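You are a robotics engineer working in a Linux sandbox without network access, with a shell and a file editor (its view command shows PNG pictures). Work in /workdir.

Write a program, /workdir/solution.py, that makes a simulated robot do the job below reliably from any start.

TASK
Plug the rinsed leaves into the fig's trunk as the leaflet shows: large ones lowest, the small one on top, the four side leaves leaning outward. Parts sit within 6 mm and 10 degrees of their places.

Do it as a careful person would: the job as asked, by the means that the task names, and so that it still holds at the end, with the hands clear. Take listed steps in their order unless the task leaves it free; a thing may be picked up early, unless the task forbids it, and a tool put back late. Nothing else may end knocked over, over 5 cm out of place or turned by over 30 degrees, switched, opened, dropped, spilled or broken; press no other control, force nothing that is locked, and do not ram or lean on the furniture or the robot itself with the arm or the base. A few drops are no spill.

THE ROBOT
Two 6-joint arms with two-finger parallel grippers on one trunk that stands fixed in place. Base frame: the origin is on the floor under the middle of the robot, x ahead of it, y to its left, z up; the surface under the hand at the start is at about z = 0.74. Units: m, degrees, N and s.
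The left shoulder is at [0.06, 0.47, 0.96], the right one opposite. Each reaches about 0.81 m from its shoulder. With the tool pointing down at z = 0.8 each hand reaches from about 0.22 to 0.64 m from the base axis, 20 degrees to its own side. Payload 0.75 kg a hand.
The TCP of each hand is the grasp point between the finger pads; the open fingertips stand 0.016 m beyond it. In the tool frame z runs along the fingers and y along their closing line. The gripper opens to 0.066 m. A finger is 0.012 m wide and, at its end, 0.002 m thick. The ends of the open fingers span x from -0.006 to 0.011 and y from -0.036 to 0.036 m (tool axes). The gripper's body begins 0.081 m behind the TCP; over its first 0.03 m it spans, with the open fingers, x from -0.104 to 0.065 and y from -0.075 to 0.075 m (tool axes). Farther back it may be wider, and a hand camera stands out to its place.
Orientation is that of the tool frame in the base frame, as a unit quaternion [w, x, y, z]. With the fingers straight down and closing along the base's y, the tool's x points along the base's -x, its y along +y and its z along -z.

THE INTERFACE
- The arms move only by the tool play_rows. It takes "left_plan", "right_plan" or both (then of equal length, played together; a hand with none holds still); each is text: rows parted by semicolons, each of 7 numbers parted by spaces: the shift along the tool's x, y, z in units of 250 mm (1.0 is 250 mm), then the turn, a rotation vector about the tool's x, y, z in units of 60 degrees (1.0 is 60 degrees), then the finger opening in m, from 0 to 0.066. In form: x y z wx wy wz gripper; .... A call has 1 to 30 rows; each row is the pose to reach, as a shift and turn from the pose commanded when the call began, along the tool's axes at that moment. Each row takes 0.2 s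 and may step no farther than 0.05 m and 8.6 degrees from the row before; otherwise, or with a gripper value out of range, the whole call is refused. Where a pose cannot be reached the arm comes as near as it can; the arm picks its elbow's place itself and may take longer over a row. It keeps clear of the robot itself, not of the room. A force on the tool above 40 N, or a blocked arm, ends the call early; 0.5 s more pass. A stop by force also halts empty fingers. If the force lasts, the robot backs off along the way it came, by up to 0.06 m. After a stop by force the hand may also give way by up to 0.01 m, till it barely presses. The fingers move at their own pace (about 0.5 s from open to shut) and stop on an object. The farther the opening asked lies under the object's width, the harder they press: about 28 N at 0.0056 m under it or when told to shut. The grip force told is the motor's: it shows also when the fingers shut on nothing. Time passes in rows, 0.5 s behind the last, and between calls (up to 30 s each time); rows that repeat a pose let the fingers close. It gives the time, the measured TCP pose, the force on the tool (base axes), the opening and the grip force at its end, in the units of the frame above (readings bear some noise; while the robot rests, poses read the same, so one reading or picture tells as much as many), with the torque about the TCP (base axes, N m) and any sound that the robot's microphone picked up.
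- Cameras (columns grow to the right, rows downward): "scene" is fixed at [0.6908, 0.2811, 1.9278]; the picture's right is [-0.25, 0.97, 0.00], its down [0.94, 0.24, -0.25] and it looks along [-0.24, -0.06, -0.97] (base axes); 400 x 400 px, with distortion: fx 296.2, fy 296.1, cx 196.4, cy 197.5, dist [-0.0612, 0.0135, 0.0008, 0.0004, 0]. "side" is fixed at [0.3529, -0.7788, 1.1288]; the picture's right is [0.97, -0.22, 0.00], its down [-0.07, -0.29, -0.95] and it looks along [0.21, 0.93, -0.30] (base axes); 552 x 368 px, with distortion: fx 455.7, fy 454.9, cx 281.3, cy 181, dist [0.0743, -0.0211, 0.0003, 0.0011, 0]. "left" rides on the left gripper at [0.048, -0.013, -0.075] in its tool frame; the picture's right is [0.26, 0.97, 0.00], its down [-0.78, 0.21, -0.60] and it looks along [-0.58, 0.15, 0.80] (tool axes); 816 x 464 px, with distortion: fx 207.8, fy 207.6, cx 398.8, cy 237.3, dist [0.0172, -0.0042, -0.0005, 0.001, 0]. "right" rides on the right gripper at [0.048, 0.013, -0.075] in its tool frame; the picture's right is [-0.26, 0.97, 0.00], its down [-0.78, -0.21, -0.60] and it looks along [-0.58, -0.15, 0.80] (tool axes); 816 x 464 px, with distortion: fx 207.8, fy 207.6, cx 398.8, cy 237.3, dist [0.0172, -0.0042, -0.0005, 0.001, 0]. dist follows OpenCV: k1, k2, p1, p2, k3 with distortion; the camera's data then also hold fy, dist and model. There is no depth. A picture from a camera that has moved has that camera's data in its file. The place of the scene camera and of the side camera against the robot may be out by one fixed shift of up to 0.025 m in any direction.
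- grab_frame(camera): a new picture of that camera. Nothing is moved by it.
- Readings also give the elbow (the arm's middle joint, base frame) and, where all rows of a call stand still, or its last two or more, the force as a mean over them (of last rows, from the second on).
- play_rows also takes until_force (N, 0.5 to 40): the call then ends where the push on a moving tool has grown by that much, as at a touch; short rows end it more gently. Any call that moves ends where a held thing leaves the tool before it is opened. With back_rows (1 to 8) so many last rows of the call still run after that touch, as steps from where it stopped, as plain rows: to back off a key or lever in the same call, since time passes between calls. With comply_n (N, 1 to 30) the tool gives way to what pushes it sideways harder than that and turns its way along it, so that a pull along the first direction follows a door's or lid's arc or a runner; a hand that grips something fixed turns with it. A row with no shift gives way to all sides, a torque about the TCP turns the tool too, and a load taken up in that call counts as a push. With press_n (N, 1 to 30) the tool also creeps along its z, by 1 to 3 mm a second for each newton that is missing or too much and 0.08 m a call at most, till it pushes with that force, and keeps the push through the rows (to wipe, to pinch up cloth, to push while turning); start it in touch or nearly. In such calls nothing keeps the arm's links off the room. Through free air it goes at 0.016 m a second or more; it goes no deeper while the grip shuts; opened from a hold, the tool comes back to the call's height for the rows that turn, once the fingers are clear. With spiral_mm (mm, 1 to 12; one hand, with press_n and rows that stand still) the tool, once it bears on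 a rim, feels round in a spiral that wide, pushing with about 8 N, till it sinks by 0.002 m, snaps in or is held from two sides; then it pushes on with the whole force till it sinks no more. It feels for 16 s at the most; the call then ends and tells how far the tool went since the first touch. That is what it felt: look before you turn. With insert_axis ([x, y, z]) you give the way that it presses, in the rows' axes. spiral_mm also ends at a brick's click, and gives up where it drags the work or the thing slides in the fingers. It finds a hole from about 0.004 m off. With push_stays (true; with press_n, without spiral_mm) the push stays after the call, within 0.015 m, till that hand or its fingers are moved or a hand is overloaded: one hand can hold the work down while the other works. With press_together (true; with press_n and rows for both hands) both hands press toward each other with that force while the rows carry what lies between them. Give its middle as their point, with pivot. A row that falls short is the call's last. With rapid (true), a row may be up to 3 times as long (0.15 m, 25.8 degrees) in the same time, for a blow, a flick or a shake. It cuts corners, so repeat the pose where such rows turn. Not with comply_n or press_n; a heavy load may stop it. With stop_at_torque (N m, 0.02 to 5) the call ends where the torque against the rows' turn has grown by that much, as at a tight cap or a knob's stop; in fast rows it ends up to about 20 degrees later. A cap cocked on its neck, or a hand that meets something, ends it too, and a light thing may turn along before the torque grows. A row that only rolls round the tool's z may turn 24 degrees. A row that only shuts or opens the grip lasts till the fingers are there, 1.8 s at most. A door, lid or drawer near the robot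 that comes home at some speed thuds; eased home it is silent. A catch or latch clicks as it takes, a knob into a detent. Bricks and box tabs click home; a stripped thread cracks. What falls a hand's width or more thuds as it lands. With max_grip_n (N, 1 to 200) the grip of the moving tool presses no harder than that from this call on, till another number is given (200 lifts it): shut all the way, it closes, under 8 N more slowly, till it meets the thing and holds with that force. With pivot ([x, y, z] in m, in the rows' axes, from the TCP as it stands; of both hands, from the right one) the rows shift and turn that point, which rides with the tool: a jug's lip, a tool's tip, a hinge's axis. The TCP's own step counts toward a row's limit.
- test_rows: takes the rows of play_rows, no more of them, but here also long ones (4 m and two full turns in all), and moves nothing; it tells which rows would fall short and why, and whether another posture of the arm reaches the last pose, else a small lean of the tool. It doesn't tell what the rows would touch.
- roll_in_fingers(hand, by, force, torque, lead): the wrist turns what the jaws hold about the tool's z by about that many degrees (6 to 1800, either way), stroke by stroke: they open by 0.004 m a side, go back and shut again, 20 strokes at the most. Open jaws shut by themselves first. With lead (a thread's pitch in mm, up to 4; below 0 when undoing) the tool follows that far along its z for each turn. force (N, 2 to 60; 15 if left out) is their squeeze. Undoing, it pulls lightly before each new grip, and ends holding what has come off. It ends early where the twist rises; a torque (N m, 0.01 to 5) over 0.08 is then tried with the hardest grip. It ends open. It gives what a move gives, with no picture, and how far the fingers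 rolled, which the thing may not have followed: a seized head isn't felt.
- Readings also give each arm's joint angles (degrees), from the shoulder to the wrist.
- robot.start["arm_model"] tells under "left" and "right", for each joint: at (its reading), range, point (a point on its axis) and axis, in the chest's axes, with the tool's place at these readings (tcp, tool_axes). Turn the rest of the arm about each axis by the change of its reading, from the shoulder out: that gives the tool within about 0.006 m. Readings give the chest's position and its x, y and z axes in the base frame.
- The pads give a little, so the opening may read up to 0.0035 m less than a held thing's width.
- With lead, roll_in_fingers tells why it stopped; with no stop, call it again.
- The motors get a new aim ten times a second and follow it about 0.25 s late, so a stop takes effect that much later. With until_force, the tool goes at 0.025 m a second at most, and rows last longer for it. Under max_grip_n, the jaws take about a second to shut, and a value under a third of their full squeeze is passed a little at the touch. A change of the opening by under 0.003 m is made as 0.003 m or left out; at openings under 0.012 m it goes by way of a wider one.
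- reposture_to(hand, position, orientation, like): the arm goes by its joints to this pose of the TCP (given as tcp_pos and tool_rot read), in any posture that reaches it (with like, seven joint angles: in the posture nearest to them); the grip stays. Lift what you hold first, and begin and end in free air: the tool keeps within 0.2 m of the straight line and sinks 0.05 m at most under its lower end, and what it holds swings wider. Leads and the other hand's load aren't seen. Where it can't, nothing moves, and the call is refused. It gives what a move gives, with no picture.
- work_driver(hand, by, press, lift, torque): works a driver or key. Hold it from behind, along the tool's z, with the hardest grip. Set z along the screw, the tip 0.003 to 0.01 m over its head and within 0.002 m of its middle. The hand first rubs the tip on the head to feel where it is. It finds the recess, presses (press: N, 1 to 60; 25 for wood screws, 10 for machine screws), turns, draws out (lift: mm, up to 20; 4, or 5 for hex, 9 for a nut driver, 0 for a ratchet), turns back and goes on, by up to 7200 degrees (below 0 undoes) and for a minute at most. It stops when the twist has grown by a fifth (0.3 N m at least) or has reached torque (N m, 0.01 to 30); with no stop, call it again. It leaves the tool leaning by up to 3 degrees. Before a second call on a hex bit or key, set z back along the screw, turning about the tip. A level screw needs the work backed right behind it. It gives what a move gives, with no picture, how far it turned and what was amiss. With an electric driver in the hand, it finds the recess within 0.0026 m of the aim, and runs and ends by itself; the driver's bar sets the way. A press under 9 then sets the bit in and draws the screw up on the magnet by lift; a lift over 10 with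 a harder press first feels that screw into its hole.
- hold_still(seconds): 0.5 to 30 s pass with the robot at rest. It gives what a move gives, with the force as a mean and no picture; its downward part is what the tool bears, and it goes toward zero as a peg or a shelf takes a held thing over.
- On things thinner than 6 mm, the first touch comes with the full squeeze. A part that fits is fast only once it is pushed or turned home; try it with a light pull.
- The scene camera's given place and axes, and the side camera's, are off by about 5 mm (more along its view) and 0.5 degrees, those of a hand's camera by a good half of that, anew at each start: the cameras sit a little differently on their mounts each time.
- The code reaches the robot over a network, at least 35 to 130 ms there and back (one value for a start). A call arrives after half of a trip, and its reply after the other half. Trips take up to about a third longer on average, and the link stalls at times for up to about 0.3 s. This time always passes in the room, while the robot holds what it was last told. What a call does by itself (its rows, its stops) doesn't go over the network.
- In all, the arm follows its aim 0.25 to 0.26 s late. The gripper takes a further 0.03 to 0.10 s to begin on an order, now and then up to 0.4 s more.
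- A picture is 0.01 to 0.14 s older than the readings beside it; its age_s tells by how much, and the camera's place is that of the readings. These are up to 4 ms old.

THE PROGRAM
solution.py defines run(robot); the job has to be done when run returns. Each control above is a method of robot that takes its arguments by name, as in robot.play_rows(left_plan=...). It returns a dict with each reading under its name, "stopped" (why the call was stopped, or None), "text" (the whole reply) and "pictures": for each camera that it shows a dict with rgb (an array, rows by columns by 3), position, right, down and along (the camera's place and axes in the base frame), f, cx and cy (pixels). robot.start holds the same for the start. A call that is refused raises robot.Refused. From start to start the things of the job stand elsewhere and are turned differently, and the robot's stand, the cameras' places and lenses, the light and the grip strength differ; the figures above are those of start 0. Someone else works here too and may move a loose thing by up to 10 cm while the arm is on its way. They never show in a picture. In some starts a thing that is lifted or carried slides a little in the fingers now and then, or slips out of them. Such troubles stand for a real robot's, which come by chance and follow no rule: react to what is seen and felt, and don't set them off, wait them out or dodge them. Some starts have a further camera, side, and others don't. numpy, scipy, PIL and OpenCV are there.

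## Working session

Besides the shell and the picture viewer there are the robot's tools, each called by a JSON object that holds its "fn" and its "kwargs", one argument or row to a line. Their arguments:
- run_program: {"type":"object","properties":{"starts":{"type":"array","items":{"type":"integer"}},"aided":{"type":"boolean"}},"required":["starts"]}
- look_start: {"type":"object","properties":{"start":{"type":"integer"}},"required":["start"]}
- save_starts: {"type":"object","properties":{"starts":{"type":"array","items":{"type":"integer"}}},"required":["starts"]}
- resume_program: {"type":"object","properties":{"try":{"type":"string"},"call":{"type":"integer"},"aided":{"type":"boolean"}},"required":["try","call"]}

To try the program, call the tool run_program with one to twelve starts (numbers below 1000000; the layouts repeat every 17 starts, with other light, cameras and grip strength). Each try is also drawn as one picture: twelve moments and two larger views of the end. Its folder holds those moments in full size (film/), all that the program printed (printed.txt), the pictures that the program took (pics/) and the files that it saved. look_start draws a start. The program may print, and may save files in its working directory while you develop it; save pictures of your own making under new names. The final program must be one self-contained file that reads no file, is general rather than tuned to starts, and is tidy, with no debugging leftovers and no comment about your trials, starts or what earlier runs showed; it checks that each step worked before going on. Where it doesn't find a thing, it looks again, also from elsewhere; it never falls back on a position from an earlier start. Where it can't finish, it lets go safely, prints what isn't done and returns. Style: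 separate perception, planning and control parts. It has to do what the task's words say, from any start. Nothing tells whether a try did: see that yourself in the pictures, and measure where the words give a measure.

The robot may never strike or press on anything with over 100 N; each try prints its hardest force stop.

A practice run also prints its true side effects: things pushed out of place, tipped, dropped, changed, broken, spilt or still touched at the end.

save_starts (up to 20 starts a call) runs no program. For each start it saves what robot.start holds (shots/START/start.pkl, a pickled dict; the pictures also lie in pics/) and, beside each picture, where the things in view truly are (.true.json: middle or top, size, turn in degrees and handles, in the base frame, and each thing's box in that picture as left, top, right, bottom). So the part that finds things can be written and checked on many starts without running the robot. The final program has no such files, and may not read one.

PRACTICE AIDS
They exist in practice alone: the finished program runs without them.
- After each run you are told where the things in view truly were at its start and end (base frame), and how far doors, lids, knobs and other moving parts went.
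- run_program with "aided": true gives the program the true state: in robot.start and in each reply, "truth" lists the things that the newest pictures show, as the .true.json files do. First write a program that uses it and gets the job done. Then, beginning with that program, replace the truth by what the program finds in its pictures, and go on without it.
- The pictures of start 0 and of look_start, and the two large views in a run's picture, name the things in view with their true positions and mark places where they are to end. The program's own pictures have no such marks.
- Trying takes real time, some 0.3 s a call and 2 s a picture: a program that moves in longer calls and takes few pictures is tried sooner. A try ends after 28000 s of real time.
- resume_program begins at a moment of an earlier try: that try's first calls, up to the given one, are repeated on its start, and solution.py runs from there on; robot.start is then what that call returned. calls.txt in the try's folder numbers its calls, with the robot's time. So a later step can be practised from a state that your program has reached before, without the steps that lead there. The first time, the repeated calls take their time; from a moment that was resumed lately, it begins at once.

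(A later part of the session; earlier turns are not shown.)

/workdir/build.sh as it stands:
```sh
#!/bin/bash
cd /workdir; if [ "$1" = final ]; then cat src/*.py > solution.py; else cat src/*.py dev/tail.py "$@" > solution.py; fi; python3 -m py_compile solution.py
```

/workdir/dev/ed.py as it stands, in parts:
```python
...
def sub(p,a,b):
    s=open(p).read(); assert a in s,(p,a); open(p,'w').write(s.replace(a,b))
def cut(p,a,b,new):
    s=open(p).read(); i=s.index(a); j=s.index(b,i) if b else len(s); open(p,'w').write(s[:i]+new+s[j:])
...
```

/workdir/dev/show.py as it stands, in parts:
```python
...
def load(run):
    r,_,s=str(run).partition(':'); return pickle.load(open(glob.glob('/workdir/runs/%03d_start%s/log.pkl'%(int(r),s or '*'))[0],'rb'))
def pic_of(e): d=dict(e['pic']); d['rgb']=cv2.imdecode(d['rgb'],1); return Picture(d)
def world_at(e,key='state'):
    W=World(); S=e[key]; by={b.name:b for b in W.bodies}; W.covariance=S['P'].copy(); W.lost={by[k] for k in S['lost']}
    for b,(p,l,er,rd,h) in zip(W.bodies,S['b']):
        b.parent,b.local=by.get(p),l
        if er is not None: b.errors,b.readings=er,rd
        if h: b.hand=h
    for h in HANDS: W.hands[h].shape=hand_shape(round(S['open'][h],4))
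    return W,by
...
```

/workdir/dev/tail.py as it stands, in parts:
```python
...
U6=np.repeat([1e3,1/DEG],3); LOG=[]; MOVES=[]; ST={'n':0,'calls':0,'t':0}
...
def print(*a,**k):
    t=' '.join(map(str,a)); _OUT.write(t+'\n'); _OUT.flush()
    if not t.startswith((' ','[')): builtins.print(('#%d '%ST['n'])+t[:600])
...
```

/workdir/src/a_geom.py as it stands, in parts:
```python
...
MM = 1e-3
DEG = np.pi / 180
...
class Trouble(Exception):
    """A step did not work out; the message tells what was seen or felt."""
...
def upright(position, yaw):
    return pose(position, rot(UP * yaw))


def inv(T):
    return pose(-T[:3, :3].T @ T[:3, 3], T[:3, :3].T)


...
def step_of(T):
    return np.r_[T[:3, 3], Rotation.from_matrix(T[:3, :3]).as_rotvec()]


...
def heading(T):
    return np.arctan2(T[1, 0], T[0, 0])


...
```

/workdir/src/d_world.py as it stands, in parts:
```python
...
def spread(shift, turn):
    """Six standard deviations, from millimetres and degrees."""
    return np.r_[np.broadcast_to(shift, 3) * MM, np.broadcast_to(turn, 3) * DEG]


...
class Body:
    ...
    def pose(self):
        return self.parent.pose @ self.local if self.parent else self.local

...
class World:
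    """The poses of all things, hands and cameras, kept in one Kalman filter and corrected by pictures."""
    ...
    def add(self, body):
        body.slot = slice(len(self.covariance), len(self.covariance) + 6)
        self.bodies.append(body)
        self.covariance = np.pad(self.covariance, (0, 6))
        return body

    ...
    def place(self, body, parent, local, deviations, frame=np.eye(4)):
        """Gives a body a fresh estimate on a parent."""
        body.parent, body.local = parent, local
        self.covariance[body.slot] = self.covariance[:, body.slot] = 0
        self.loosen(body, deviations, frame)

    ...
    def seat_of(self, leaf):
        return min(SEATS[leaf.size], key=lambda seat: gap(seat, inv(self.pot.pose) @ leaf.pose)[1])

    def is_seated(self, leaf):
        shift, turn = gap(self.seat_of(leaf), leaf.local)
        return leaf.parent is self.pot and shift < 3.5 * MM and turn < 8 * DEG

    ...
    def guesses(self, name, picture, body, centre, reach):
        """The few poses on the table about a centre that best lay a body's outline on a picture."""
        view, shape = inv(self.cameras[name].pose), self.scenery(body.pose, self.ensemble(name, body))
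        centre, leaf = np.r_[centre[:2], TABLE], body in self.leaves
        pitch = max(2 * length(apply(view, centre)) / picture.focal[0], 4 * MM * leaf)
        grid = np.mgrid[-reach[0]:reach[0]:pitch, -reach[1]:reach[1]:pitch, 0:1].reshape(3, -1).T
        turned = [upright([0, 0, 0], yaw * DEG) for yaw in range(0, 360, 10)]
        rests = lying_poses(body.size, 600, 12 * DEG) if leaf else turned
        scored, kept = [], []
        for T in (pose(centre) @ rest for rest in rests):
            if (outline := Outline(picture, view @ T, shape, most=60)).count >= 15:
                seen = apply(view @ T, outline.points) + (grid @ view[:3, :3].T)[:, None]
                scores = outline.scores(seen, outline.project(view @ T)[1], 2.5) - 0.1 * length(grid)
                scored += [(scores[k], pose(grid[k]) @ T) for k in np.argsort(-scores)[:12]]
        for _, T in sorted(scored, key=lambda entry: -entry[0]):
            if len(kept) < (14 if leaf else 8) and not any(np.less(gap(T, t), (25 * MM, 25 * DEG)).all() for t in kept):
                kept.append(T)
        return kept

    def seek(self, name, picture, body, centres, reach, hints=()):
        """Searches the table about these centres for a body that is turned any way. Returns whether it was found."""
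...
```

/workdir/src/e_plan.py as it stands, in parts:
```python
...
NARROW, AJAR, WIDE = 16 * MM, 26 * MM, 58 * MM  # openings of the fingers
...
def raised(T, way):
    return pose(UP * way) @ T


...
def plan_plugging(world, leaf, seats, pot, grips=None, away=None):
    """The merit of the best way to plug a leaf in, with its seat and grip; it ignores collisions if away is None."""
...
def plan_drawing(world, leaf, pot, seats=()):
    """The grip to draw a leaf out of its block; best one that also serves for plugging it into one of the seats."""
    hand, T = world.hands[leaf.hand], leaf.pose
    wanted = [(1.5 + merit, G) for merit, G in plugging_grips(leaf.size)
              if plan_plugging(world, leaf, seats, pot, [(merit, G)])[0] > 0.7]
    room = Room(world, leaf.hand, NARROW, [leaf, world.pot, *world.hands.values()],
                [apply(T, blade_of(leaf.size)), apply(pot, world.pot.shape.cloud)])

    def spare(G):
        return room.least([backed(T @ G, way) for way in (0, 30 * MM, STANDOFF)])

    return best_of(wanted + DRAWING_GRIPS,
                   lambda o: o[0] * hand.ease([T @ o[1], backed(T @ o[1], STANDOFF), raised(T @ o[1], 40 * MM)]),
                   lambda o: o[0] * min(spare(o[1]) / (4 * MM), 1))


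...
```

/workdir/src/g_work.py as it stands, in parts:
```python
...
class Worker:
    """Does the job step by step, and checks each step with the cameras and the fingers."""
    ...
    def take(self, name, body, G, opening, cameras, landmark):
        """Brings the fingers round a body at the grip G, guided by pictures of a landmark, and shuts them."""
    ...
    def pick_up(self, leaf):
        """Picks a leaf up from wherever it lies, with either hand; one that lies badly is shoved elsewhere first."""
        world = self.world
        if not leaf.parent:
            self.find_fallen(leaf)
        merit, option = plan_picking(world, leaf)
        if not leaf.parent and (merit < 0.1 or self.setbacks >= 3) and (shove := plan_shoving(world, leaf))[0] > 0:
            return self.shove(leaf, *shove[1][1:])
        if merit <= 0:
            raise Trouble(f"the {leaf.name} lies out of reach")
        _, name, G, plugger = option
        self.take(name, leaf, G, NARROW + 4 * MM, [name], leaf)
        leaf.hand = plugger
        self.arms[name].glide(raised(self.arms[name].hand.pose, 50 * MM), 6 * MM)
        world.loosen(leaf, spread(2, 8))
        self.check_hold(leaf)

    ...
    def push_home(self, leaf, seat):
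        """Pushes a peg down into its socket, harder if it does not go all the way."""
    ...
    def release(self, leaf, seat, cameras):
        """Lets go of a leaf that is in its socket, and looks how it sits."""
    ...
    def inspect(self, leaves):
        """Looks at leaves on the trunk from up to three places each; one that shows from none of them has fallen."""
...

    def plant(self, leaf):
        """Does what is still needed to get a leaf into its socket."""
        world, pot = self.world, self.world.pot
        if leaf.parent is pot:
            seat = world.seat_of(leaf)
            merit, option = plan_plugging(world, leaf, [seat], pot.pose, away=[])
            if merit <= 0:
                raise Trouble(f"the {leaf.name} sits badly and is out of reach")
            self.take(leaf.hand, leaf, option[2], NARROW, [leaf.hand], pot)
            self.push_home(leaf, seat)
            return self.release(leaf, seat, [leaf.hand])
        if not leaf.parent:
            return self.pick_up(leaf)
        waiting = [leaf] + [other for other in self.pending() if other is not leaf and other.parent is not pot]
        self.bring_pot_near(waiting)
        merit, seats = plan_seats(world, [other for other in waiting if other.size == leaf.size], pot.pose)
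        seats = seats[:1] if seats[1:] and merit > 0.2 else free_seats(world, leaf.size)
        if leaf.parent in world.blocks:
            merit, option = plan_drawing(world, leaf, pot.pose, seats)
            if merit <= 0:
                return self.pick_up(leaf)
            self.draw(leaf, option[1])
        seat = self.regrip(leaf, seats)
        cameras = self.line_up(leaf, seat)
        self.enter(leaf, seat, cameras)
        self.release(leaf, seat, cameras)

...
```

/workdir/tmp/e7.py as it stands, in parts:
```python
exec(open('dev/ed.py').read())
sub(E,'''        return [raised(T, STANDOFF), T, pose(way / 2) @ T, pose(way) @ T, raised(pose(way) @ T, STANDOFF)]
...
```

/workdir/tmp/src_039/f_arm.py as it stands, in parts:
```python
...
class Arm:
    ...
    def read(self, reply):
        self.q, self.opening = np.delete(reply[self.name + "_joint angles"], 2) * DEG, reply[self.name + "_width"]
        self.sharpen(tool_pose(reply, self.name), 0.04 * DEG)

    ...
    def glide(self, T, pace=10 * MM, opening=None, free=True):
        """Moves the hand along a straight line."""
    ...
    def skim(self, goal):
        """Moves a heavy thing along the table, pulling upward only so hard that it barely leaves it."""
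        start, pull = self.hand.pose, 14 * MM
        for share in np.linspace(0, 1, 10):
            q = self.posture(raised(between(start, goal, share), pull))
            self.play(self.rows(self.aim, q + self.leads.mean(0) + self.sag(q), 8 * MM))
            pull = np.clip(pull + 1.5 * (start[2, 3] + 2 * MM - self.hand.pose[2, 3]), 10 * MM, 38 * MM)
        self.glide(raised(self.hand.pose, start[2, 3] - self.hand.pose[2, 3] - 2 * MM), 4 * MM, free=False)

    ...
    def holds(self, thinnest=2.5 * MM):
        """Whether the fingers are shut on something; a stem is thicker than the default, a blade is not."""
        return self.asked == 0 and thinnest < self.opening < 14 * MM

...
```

```bash
cd /workdir; grep -n "#5[5-9] \|#6[0-9] \|Trying\|plant\|release\|inspect" runs/042_start133/trace.txt | sed -n 1,60p | cut -c1-160
```

```text
16:[c11 t17 r97 cpu17] plant large leaf of the long block
181:   #55 l sees pot: True n240 s0.87 m4 [ 2.4  1.7  0.4  0.9 -0.8  0.7]
182:   #55 l sees large leaf : True n47 s0.78 m0 [ 0.   0.1 -0.1 -0.   0.  -0.3]
183:   #56 r sees pot: True n351 s0.95 m11 [ 2.5 -0.2 -3.1 -0.2 -0.9  0.2]
184:   #56 r sees large leaf : True n83 s0.83 m1 [ 0.2 -0.2 -0.2  0.3  0.3 -0.2]
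186:[c128 t210 r473 cpu55] release large leaf of the long block
191:   #57 l sees pot: True n358 s0.96 m0 [-0.7 -1.1 -0.6  0.1 -0.2 -0. ]
192:   #57 l sees large leaf : True n95 s0.70 WIDE(0.57) m3 [ 1.4  1.1  0.9  5.8 -3.4  5.6]
193:   #58 r sees pot: True n355 s0.93 m3 [-0.1  1.2 -0.2  0.6 -0.5  0.1]
194:   #58 r sees large leaf : True n96 s0.68 m3 [ 0.6 -0.4  3.1 -0.4  0.5 -1.7]
196:   #59 s sees pot: True n181 s0.73 m2 [1.4 0.5 0.2 0.4 0.2 0.6]
197:   #59 s sees long block: True n217 s0.78 m0 [-0.4 -0.2  1.  -0.  -0.1 -0.1]
198:   #59 s sees short block: True n187 s0.89 m0 [-0.2 -0.   0.4 -0.   0.1 -0. ]
199:[c134 t217 r484 cpu57] plant large leaf of the long block
203:Trying again: there is no free way for the left arm.
214:   #60 s sees pot: True n186 s0.73 m2 [-0.5  0.6  0.1  0.3  0.1  0.2]
215:   #60 s sees long block: True n210 s0.83 m0 [-0.2 -0.1  0.4  0.   0.  -0.1]
216:   #60 s sees short block: True n202 s0.89 m0 [-0.1 -0.   0.1  0.   0.1  0. ]
217:[c141 t231 r494 cpu58] plant large leaf of the long block
221:Trying again: there is no free way for the left arm.
232:   #61 s sees pot: True n183 s0.77 m1 [-0.3  0.3  0.1  0.2  0.1  0.1]
233:   #61 s sees long block: True n211 s0.81 m0 [-0.1 -0.1  0.2 -0.   0.  -0. ]
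234:   #61 s sees short block: True n204 s0.90 m0 [-0.   0.  -0.  -0.   0.1  0. ]
235:[c146 t235 r497 cpu59] plant large leaf of the long block
239:Trying again: there is no free way for the left arm.
250:   #62 s sees pot: True n185 s0.77 m1 [-0.2  0.3  0.2  0.2  0.   0.1]
251:   #62 s sees long block: True n226 s0.82 m0 [-0.1 -0.   0.1 -0.   0.  -0. ]
252:   #62 s sees short block: True n197 s0.88 m0 [-0.   0.  -0.   0.   0.1  0. ]
253:[c151 t238 r500 cpu59] plant large leaf of the long block
257:Trying again: there is no free way for the left arm.
268:   #63 s sees pot: True n177 s0.75 m0 [-0.1  0.1  0.1  0.1 -0.   0.1]
269:   #63 s sees long block: True n230 s0.81 m0 [-0.1 -0.   0.1 -0.   0.  -0. ]
270:   #63 s sees short block: True n188 s0.90 m0 [-0. -0.  0. -0.  0.  0.]
271:[c156 t242 r503 cpu60] plant large leaf of the long block
275:Trying again: there is no free way for the left arm.
286:   #64 s sees pot: True n181 s0.77 m0 [-0.1  0.1  0.1  0.1  0.   0. ]
287:   #64 s sees long block: True n229 s0.82 m0 [-0.  -0.   0.1 -0.   0.  -0. ]
288:   #64 s sees short block: True n191 s0.88 m0 [-0.  0.  0. -0.  0.  0.]
289:[c161 t245 r506 cpu60] plant large leaf of the long block
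293:Trying again: there is no free way for the left arm.
304:   #65 s sees pot: True n180 s0.79 m0 [-0.   0.1  0.2  0.1  0.   0. ]
305:   #65 s sees long block: True n227 s0.82 m0 [-0.  -0.   0.1 -0.   0.  -0. ]
306:   #65 s sees short block: True n189 s0.87 m0 [-0. -0. -0. -0.  0.  0.]
307:[c166 t249 r509 cpu61] plant large leaf of the long block
311:Trying again: there is no free way for the left arm.
322:   #66 s sees pot: True n175 s0.75 m0 [-0.   0.   0.1  0.   0.   0. ]
323:   #66 s sees long block: True n221 s0.81 m0 [-0.  -0.   0.1 -0.   0.  -0. ]
324:   #66 s sees short block: True n196 s0.87 m0 [-0.  0.  0. -0.  0. -0.]
325:[c171 t253 r514 cpu62] plant large leaf of the long block
329:Trying again: there is no free way for the left arm.
340:   #67 s sees pot: True n182 s0.79 m0 [ 0.   0.   0.1  0.1 -0.   0. ]
341:   #67 s sees long block: True n220 s0.83 m0 [-0.   0.   0.1 -0.   0.  -0. ]
342:   #67 s sees short block: True n191 s0.89 m0 [-0.  0. -0. -0.  0. -0.]
343:[c176 t256 r518 cpu62] plant large leaf of the long block
347:Trying again: there is no free way for the left arm.
358:   #68 s sees pot: True n174 s0.79 m0 [-0.   0.   0.1  0.   0.   0. ]
359:   #68 s sees long block: True n226 s0.79 m0 [-0. -0.  0. -0.  0. -0.]
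360:   #68 s sees short block: True n193 s0.90 m0 [-0.  0. -0.  0.  0. -0.]
361:[c181 t260 r521 cpu63] plant large leaf of the long block
365:Trying again: there is no free way for the left arm.
```

```bash
cd /workdir; sed -n 172,203p runs/042_start133/trace.txt | cut -c1-160; python dev/show.py 42:133 55,56,57,58 1.4 230
```

```text
    in seat [-0.6  0.9 23.3 -0.3 -0.1  0.1] tip [-0.6  0.8  5.3] pot tilt 0.1
   #53 l sees pot: True n313 s0.92 m0 [-0.2  0.1  0.1  0.1  0.   0. ]
   #53 l sees large leaf : True n49 s0.79 m0 [-0.1  0.  -0.   0.1 -0.4 -0.5]
   #54 r sees pot: True n350 s0.94 m1 [ 0.6 -0.7 -0.6 -0.3 -0.1  0.1]
   #54 r sees large leaf : True n89 s0.83 WIDE(0.77) m5 [-0.3  0.1  3.7 -2.2 -1.8 -0. ]
    in seat [-0.  -0.1 13.3 -2.1 -1.9 -0.5] tip [ 0.6 -0.8 -4.7] pot tilt 0.1
[c124 t205 r464 cpu54] push_home large leaf of the long block
    glide l [-0.2 -0.6  2.8  0.2] F [-4.  8.  5.]
    glide l [ 0.1 -0.1  0.   0.1] F [-1. -0. -1.]
   #55 l sees pot: True n240 s0.87 m4 [ 2.4  1.7  0.4  0.9 -0.8  0.7]
   #55 l sees large leaf : True n47 s0.78 m0 [ 0.   0.1 -0.1 -0.   0.  -0.3]
   #56 r sees pot: True n351 s0.95 m11 [ 2.5 -0.2 -3.1 -0.2 -0.9  0.2]
   #56 r sees large leaf : True n83 s0.83 m1 [ 0.2 -0.2 -0.2  0.3  0.3 -0.2]
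    TIP [  0.2  -0.6 -17.7]
[c128 t210 r473 cpu55] release large leaf of the long block
 [c128 t210 r473 cpu55] let_go left
    grip l 0.016 -> 0.0162
    glide l [ 1.1 -0.4 -0.4  0.2] F [ 3. -6. -6.]
    glide l [0.9 0.3 1.  0.1] F [ 3. -5. -5.]
   #57 l sees pot: True n358 s0.96 m0 [-0.7 -1.1 -0.6  0.1 -0.2 -0. ]
   #57 l sees large leaf : True n95 s0.70 WIDE(0.57) m3 [ 1.4  1.1  0.9  5.8 -3.4  5.6]
   #58 r sees pot: True n355 s0.93 m3 [-0.1  1.2 -0.2  0.6 -0.5  0.1]
   #58 r sees large leaf : True n96 s0.68 m3 [ 0.6 -0.4  3.1 -0.4  0.5 -1.7]
[c133 t217 r482 cpu56] survey 
   #59 s sees pot: True n181 s0.73 m2 [1.4 0.5 0.2 0.4 0.2 0.6]
   #59 s sees long block: True n217 s0.78 m0 [-0.4 -0.2  1.  -0.  -0.1 -0.1]
   #59 s sees short block: True n187 s0.89 m0 [-0.2 -0.   0.4 -0.   0.1 -0. ]
[c134 t217 r484 cpu57] plant large leaf of the long block
 [c134 t217 r484 cpu57] take left large leaf of the long block pot
 [c134 t217 r484 cpu57] travel left
 [c134 t217 r484 cpu57] rest right
Trying again: there is no free way for the left arm.
```

View /workdir/tmp/a.png

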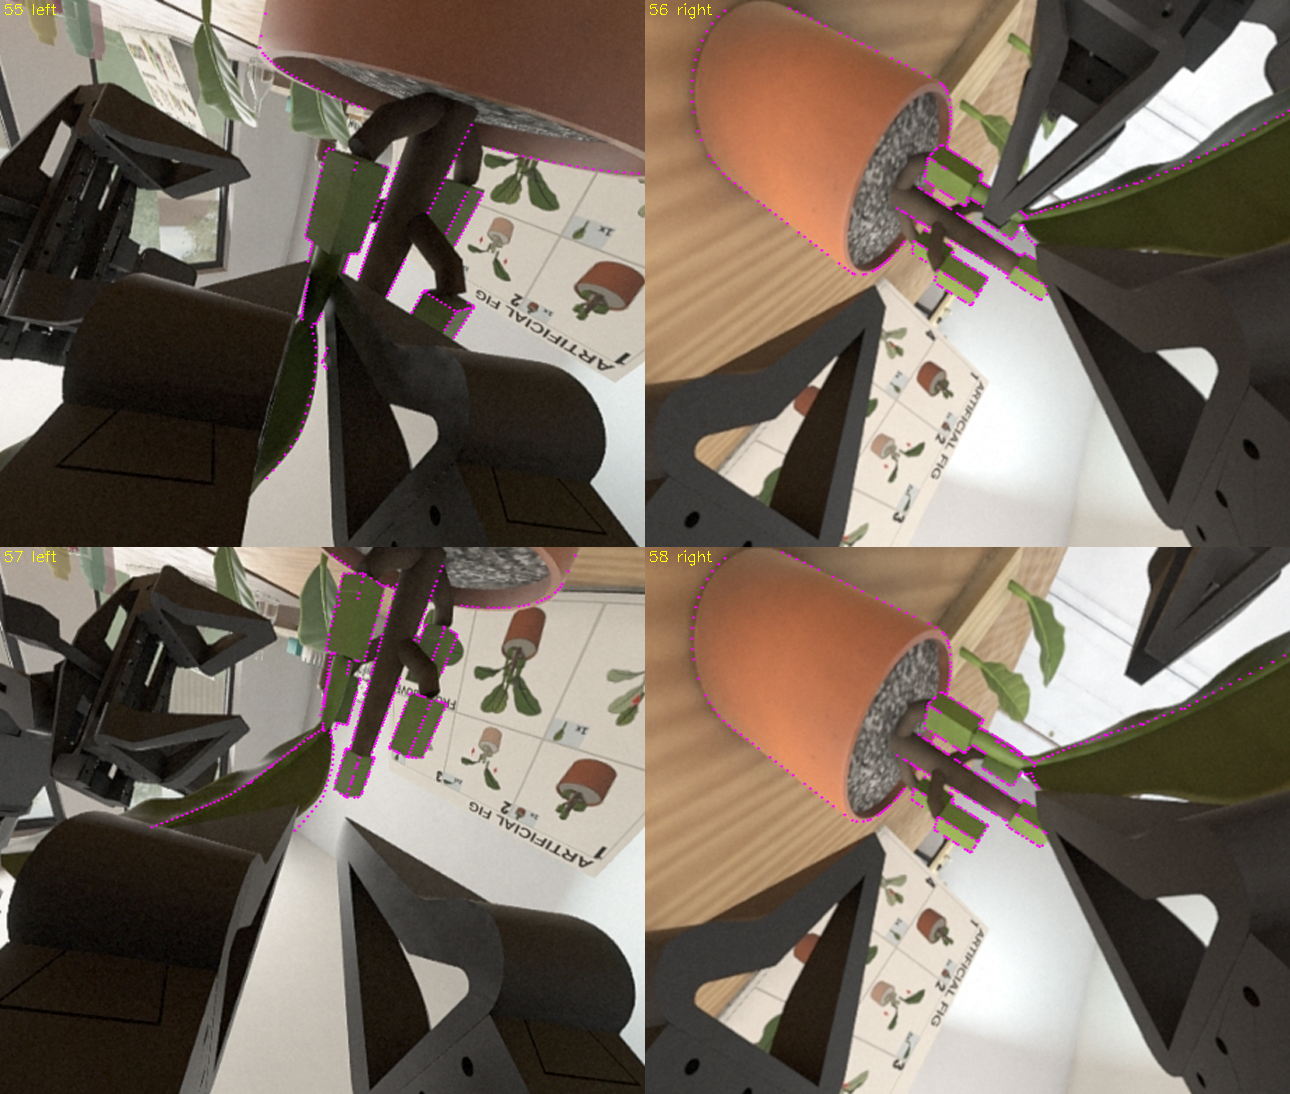

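```bash
cd /workdir; cp -r src tmp/src_042; cat dev/ed.py; cat > tmp/e1.py <<'EOF'
exec(open('dev/ed.py').read())
sub(D,'''        turned = [upright([0, 0, 0], yaw * DEG) for yaw in range(0, 360, 10)]
''','''        widest = 90 if body is self.pot else 180  # the pot looks the same after half a turn
        turned = [upright([0, 0, 0], heading(body.pose) + yaw * DEG) for yaw in range(-widest, widest, 10)]
''')
sub(F,'''            pull = np.clip(pull + 1.5''','''            if not self.holds():
                raise Trouble(f"the load has slipped out of the {self.name} hand")
            pull = np.clip(pull + 1.5''')
cut(G,'''    def plant(self, leaf):''','''        if not leaf.parent:
            return self.pick_up(leaf)''','''    def reseat(self, leaf):
        """Takes a fresh look at a leaf that seems to sit badly in its socket, and pushes it home again if it does."""
        world, pot, seat = self.world, self.world.pot, self.world.seat_of(leaf)
        world.place(leaf, pot, raised(seat, (leaf.local - seat)[2, 3]), spread([0.4, 0.4, 3], 3))
        self.inspect([leaf])
        if leaf.parent is pot and not world.is_seated(leaf):
            merit, option = plan_drawing(world, leaf, pot.pose, [seat])
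            if merit <= 0:
                raise Trouble(f"the {leaf.name} sits badly and is out of reach")
            self.take(leaf.hand, leaf, option[1], NARROW, [leaf.hand], pot)
            self.push_home(leaf, seat)
            self.release(leaf, seat, [leaf.hand])

    def plant(self, leaf):
        """Does what is still needed to get a leaf into its socket."""
        world, pot = self.world, self.world.pot
        if leaf.parent is pot:
            return self.reseat(leaf)
''')
sub(G,'''        if leaf.parent in world.blocks:
            merit, option = plan_drawing(world, leaf, pot.pose, seats)''','''        if plan_plugging(world, leaf, seats, pot.pose, away=[])[0] <= 0:
            raise Trouble(f"the socket for the {leaf.name} is out of reach")
        if leaf.parent in world.blocks:
            merit, option = plan_drawing(world, leaf, pot.pose, seats)''')
sub(E,'''"""The grip to draw a leaf out of its block; best one that also serves for plugging it into one of the seats."""''','''"""The grip to take a leaf that stands in a hole; best one that also serves for plugging it into a seat."""''')
EOF
python tmp/e1.py; diff -r src tmp/src_042; cat dev/tr6.py
```

```text
import os; os.chdir('/workdir')
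def sub(p,a,b):
    s=open(p).read(); assert a in s,(p,a); open(p,'w').write(s.replace(a,b))
def cut(p,a,b,new):
    s=open(p).read(); i=s.index(a); j=s.index(b,i) if b else len(s); open(p,'w').write(s[:i]+new+s[j:])
A,B,C,D,E,F,G=['src/'+n for n in sorted(os.listdir('src')) if n.endswith('.py')][:7]
diff -r src/d_world.py tmp/src_042/d_world.py
283,284c283
<         widest = 90 if body is self.pot else 180  # the pot looks the same after half a turn
<         turned = [upright([0, 0, 0], heading(body.pose) + yaw * DEG) for yaw in range(-widest, widest, 10)]
---
>         turned = [upright([0, 0, 0], yaw * DEG) for yaw in range(0, 360, 10)]
diff -r src/e_plan.py tmp/src_042/e_plan.py
307c307
<     """The grip to take a leaf that stands in a hole; best one that also serves for plugging it into a seat."""
---
>     """The grip to draw a leaf out of its block; best one that also serves for plugging it into one of the seats."""
diff -r src/f_arm.py tmp/src_042/f_arm.py
132,133d131
<             if not self.holds():
<                 raise Trouble(f"the load has slipped out of the {self.name} hand")
diff -r src/g_work.py tmp/src_042/g_work.py
408,420d407
<     def reseat(self, leaf):
<         """Takes a fresh look at a leaf that seems to sit badly in its socket, and pushes it home again if it does."""
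<         world, pot, seat = self.world, self.world.pot, self.world.seat_of(leaf)
<         world.place(leaf, pot, raised(seat, (leaf.local - seat)[2, 3]), spread([0.4, 0.4, 3], 3))
<         self.inspect([leaf])
<         if leaf.parent is pot and not world.is_seated(leaf):
<             merit, option = plan_drawing(world, leaf, pot.pose, [seat])
<             if merit <= 0:
<                 raise Trouble(f"the {leaf.name} sits badly and is out of reach")
<             self.take(leaf.hand, leaf, option[1], NARROW, [leaf.hand], pot)
<             self.push_home(leaf, seat)
<             self.release(leaf, seat, [leaf.hand])
< 
425c412,418
<             return self.reseat(leaf)
---
>             seat = world.seat_of(leaf)
>             merit, option = plan_plugging(world, leaf, [seat], pot.pose, away=[])
>             if merit <= 0:
>                 raise Trouble(f"the {leaf.name} sits badly and is out of reach")
>             self.take(leaf.hand, leaf, option[2], NARROW, [leaf.hand], pot)
>             self.push_home(leaf, seat)
>             return self.release(leaf, seat, [leaf.hand])
432,433d424
<         if plan_plugging(world, leaf, seats, pot.pose, away=[])[0] <= 0:
<             raise Trouble(f"the socket for the {leaf.name} is out of reach")

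_ph=Worker.push_home; _done=set()
def _bad(s,leaf,seat):
    if leaf in _done: return _ph(s,leaf,seat)
    _done.add(leaf); arm=s.arms[leaf.hand]; off=pose(rot(UP*len(_done)*100*DEG)@AHEAD*4.5*MM)
    arm.glide(raised(arm.hand.pose,12*MM),free=False)
    T=s.world.pot.pose@seat@off@inv(leaf.local)
    arm.glide(raised(T,PEG+4*MM)); arm.settle(raised(T,PEG+4*MM),apply(leaf.local,-UP*PEG),spread([.75,.75,2.5],3))
    r=_ph(s,leaf,seat@off); print('STAGED',leaf.name,r); return r
Worker.push_home=_bad
```

```bash
cd /workdir; cat > dev/tr7.py <<'EOF'

_ph=Worker.push_home; _done=set()
def _short(s,leaf,seat):
    if leaf in _done: return _ph(s,leaf,seat)
    _done.add(leaf); arm=s.arms[leaf.hand]; goal=s.world.pot.pose@seat@inv(leaf.local)
    arm.glide(raised(goal,6*MM),3*MM,free=False); print('STAGED short',leaf.name)
Worker.push_home=_short
_rl=Worker.release; _done2=set()
def _rel(s,leaf,seat,cameras):
    _rl(s,leaf,seat,cameras); print('STAGED after release',leaf.name,np.round(step_of(inv(seat)@leaf.local)*U6,1))
Worker.release=_rel
_rs=Worker.reseat
def _res(s,leaf):
    print('STAGED reseat',leaf.name); _rs(s,leaf)
Worker.reseat=_res
_is=World.is_seated; _forced=set()
def _seated(w,leaf): return _is(w,leaf) and leaf in _forced
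World.is_seated=_seated
_tk=Worker.take
def _take(s,name,body,G,*a):
    if body.parent is s.world.pot: _forced.add(body)
    return _tk(s,name,body,G,*a)
Worker.take=_take
EOF
./build.sh dev/tr7.py
```

```text
(no output)
```

{"fn": "run_program", "kwargs": {
  "starts": [133,139,135]
}}

```text
start 133: the program ran to its end; ended at 1033 s after 721 calls; force stops 0; side effects: none; picture: runs/043_start133/film.png
truly, at the start (base frame, m): potted fig trunk middle [0.613, -0.089, 0.829], turned -113.0 degrees; medium fig leaf middle [0.455, 0.26, 0.8], turned 25.0 degrees; small fig leaf middle [0.479, 0.155, 0.801], turned 25.0 degrees; large fig leaf middle [0.563, 0.078, 0.795], turned 25.0 degrees; large fig leaf middle [0.604, -0.287, 0.795], turned -25.0 degrees; medium fig leaf middle [0.541, -0.373, 0.8], turned -25.0 degrees; drying block middle [0.466, 0.149, 0.751], turned -65.0 degrees; drying block middle [0.529, -0.31, 0.751], turned -115.0 degrees
truly, at the end (base frame, m): potted fig trunk middle [0.599, -0.073, 0.829], turned -116.0 degrees; medium fig leaf middle [0.539, -0.046, 0.923], turned 154.0 degrees; small fig leaf middle [0.586, -0.067, 0.957], turned 154.0 degrees; large fig leaf middle [0.636, 0.005, 0.891], turned 64.0 degrees; large fig leaf middle [0.559, -0.15, 0.891], turned -116.0 degrees; medium fig leaf middle [0.659, -0.1, 0.923], turned -26.0 degrees; drying block middle [0.466, 0.15, 0.751], turned -65.0 degrees; drying block middle [0.528, -0.311, 0.751], turned -115.0 degrees
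#56 STAGED short large leaf of the long block
#60 STAGED after release large leaf of the long block [ 0.2  0.2  0.1 -0.4  2.9  1.4]
#61 STAGED reseat large leaf of the long block
#70 STAGED after release large leaf of the long block [ 0.3 -0.2  1.2 -0.3  1.3  0.1]
#121 STAGED short large leaf of the short block
#125 STAGED after release large leaf of the short block [ 0.2  0.2  0.6 -3.5  3.7 -1.9]
#126 STAGED reseat large leaf of the short block
#133 STAGED after release large leaf of the short block [-0.   0.1 -0.4 -0.4 -0.4 -1.3]
#177 STAGED short medium leaf of the long block
#181 STAGED after release medium leaf of the long block [ 0.3  0.1  0.8 -0.4  2.6 -0.1]
#182 STAGED reseat medium leaf of the long block
#189 STAGED after release medium leaf of the long block [ 0.1 -0.1 -0.6 -0.5  3.2  0.1]
#243 STAGED short medium leaf of the short block
#247 STAGED after release medium leaf of the short block [ 0.1 -0.1  2.   2.5  3.3 -0.2]
#249 STAGED reseat medium leaf of the short block
#256 STAGED after release medium leaf of the short block [ 0.1  0.1 -0.5  1.2  3.4 -0.1]
#274 STAGED short small leaf of the long block
#286 STAGED after release small leaf of the long block [ 0.1 -0.1 -0.6 -1.4  1.1  3.7]
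#288 STAGED reseat small leaf of the long block
#289 Trying again: the small leaf of the long block sits badly and is out of reach.
#290 STAGED reseat small leaf of the long block
#291 Trying again: the small leaf of the long block sits badly and is out of reach.
#292 STAGED reseat small leaf of the long block
#298 STAGED after release small leaf of the long block [-0.1  0.   0.   1.   1.5  0.9]
#311 undone [] back True [23.  2.] END calls 721 pics 311 t 1033.2 real 1030 cpu 153

start 139: the program ran to its end; ended at 1021 s after 694 calls; force stops 0; side effects: none; picture: runs/043_start139/film.png
truly, at the start (base frame, m): potted fig trunk middle [0.611, -0.035, 0.829], turned -116.0 degrees; medium fig leaf middle [0.594, 0.34, 0.8], turned -31.0 degrees; small fig leaf middle [0.52, 0.262, 0.801], turned -31.0 degrees; large fig leaf middle [0.503, 0.15, 0.795], turned -31.0 degrees; large fig leaf middle [0.571, -0.225, 0.795], turned 24.0 degrees; medium fig leaf middle [0.596, -0.329, 0.8], turned 24.0 degrees
truly, at the end (base frame, m): potted fig trunk middle [0.586, -0.04, 0.829], turned -132.0 degrees; medium fig leaf middle [0.536, 0.003, 0.923], turned 138.0 degrees; small fig leaf middle [0.575, -0.03, 0.957], turned 138.0 degrees; large fig leaf middle [0.643, 0.025, 0.891], turned 48.0 degrees; large fig leaf middle [0.527, -0.103, 0.891], turned -132.0 degrees; medium fig leaf middle [0.636, -0.082, 0.923], turned -42.0 degrees; drying block middle [0.508, 0.269, 0.751], turned -121.0 degrees; drying block middle [0.539, -0.297, 0.751], turned -66.0 degrees
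#58 STAGED short large leaf of the long block
#62 STAGED after release large leaf of the long block [ 0.2 -0.1  0.1 -0.5  2.9  0.7]
#63 STAGED reseat large leaf of the long block
#70 STAGED after release large leaf of the long block [ 0.3 -0.2 -0.9  0.1  2.1  0.6]
#117 STAGED short large leaf of the short block
#121 STAGED after release large leaf of the short block [ 0.5  0.  -1.6 -1.7  1.5 -1.8]
#122 STAGED reseat large leaf of the short block
#130 STAGED after release large leaf of the short block [ 0.  -0.1  0.  -0.1 -0.1 -0.4]
#178 STAGED short medium leaf of the long block
#182 STAGED after release medium leaf of the long block [ 0.2 -0.1 -0.1 -0.2  2.6  1.2]
#183 STAGED reseat medium leaf of the long block
#189 STAGED after release medium leaf of the long block [ 0.1 -0.1 -0.4 -0.9  3.4 -0.2]
#232 STAGED short medium leaf of the short block
#236 STAGED after release medium leaf of the short block [ 0.3 -0.1  1.6 -0.7  2.7 -1.3]
#237 STAGED reseat medium leaf of the short block
#245 STAGED after release medium leaf of the short block [ 0.2  0.2 -0.4 -0.6  2.7 -1.2]
#287 STAGED short small leaf of the long block
#291 STAGED after release small leaf of the long block [ 0.3  0.1 -0.4 -0.4  1.9 -1.1]
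#293 STAGED reseat small leaf of the long block
#300 STAGED after release small leaf of the long block [ 0.1  0.   1.6 -0.5  1.3 -0.4]
#306 undone [] back True [25. 15.] END calls 694 pics 306 t 1020.7 real 1037 cpu 161

start 135: the program ran to its end; ended at 975 s after 677 calls; force stops 0; side effects: none; picture: runs/043_start135/film.png
truly, at the start (base frame, m): potted fig trunk middle [0.597, -0.082, 0.829], turned -116.0 degrees; medium fig leaf middle [0.489, 0.326, 0.8], turned -25.0 degrees; small fig leaf middle [0.423, 0.241, 0.801], turned -25.0 degrees; large fig leaf middle [0.419, 0.127, 0.795], turned -25.0 degrees; large fig leaf middle [0.543, -0.305, 0.795], turned 32.0 degrees; medium fig leaf middle [0.582, -0.405, 0.8], turned 32.0 degrees; drying block middle [0.41, 0.247, 0.751], turned -115.0 degrees; drying block middle [0.522, -0.381, 0.751], turned -58.0 degrees
truly, at the end (base frame, m): potted fig trunk middle [0.576, -0.087, 0.829], turned -124.0 degrees; medium fig leaf middle [0.52, -0.052, 0.923], turned 146.0 degrees; small fig leaf middle [0.563, -0.08, 0.957], turned 146.0 degrees; large fig leaf middle [0.622, -0.014, 0.891], turned 56.0 degrees; large fig leaf middle [0.527, -0.158, 0.891], turned -124.0 degrees; medium fig leaf middle [0.631, -0.122, 0.923], turned -34.0 degrees; drying block middle [0.411, 0.246, 0.751], turned -115.0 degrees
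#50 STAGED short large leaf of the long block
#54 STAGED after release large leaf of the long block [0.2 0.1 0.9 0.3 3.1 0.9]
#55 STAGED reseat large leaf of the long block
#61 STAGED after release large leaf of the long block [ 0.2 -0.1  0.1 -0.2  2.1 -0.2]
#106 STAGED short large leaf of the short block
#110 STAGED after release large leaf of the short block [ 0.5 -0.2 -1.9  0.2  1.6 -1.8]
#111 STAGED reseat large leaf of the short block
#118 STAGED after release large leaf of the short block [-0.  -0.  -0.1  0.6  0.1 -0.3]
#159 STAGED short medium leaf of the long block
#163 STAGED after release medium leaf of the long block [ 0.1  0.1  0.8 -0.9  3.2  0.2]
#164 STAGED reseat medium leaf of the long block
#170 STAGED after release medium leaf of the long block [ 0.1 -0.1 -0.1 -0.5  3.3 -0. ]
#214 STAGED short medium leaf of the short block
#224 STAGED after release medium leaf of the short block [ 0.1 -0.1 -0.2  0.7  2.6 -0.8]
#225 STAGED reseat medium leaf of the short block
#233 STAGED after release medium leaf of the short block [ 0.1  0.1 -0.4  1.   2.1 -1.4]
#279 STAGED short small leaf of the long block
#283 STAGED after release small leaf of the long block [ 0.1  0.2  0.3 -1.3  1.2 -0.3]
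#284 STAGED reseat small leaf of the long block
#292 STAGED after release small leaf of the long block [ 0.2  0.1  1.8 -0.6  2.  -0.8]
#298 undone [] back True [23.  5.] END calls 677 pics 298 t 974.7 real 979 cpu 146
```

```bash
cd /workdir; ./build.sh; cat > tmp/t1.py <<'EOF'
exec(open('/workdir/dev/show.py').read().split("if __name__")[0])
L={e['n']:e for e in load('42:139')['log']}
e=L[13]; W,by=world_at(e); p=pic_of(e)
W5,_=world_at(L[6]); print('home',np.round(W5.pot.pose[:3,3],3),heading(W5.pot.pose)/DEG)
print('est',np.round(W.pot.pose[:3,3],3),heading(W.pot.pose)/DEG)
import time;t=time.time()
print(W.seek('scene',p,W.pot,[[0.5,0]],[0.27,0.5]),np.round(W.pot.pose[:3,3],3),heading(W.pot.pose)/DEG,time.time()-t)
EOF
python tmp/t1.py; grep -n skim runs/043_start139/trace.txt | cut -c1-140
```

```text
home [ 0.61 -0.04  0.74] 153.19173492690967
est [0.47 0.01 0.74] 139.39755399967575
True [ 0.58 -0.06  0.74] 146.2685753440352 2.1303763389587402
33:    skim [[0, 1, 0, 1, 1, 1, 1, 1, 2, 2, 2], [12, 14, 17, 19, 20, 22, 23, 24, 25, 25, -12]] [1.2 2.7 1.5 2.7]
```

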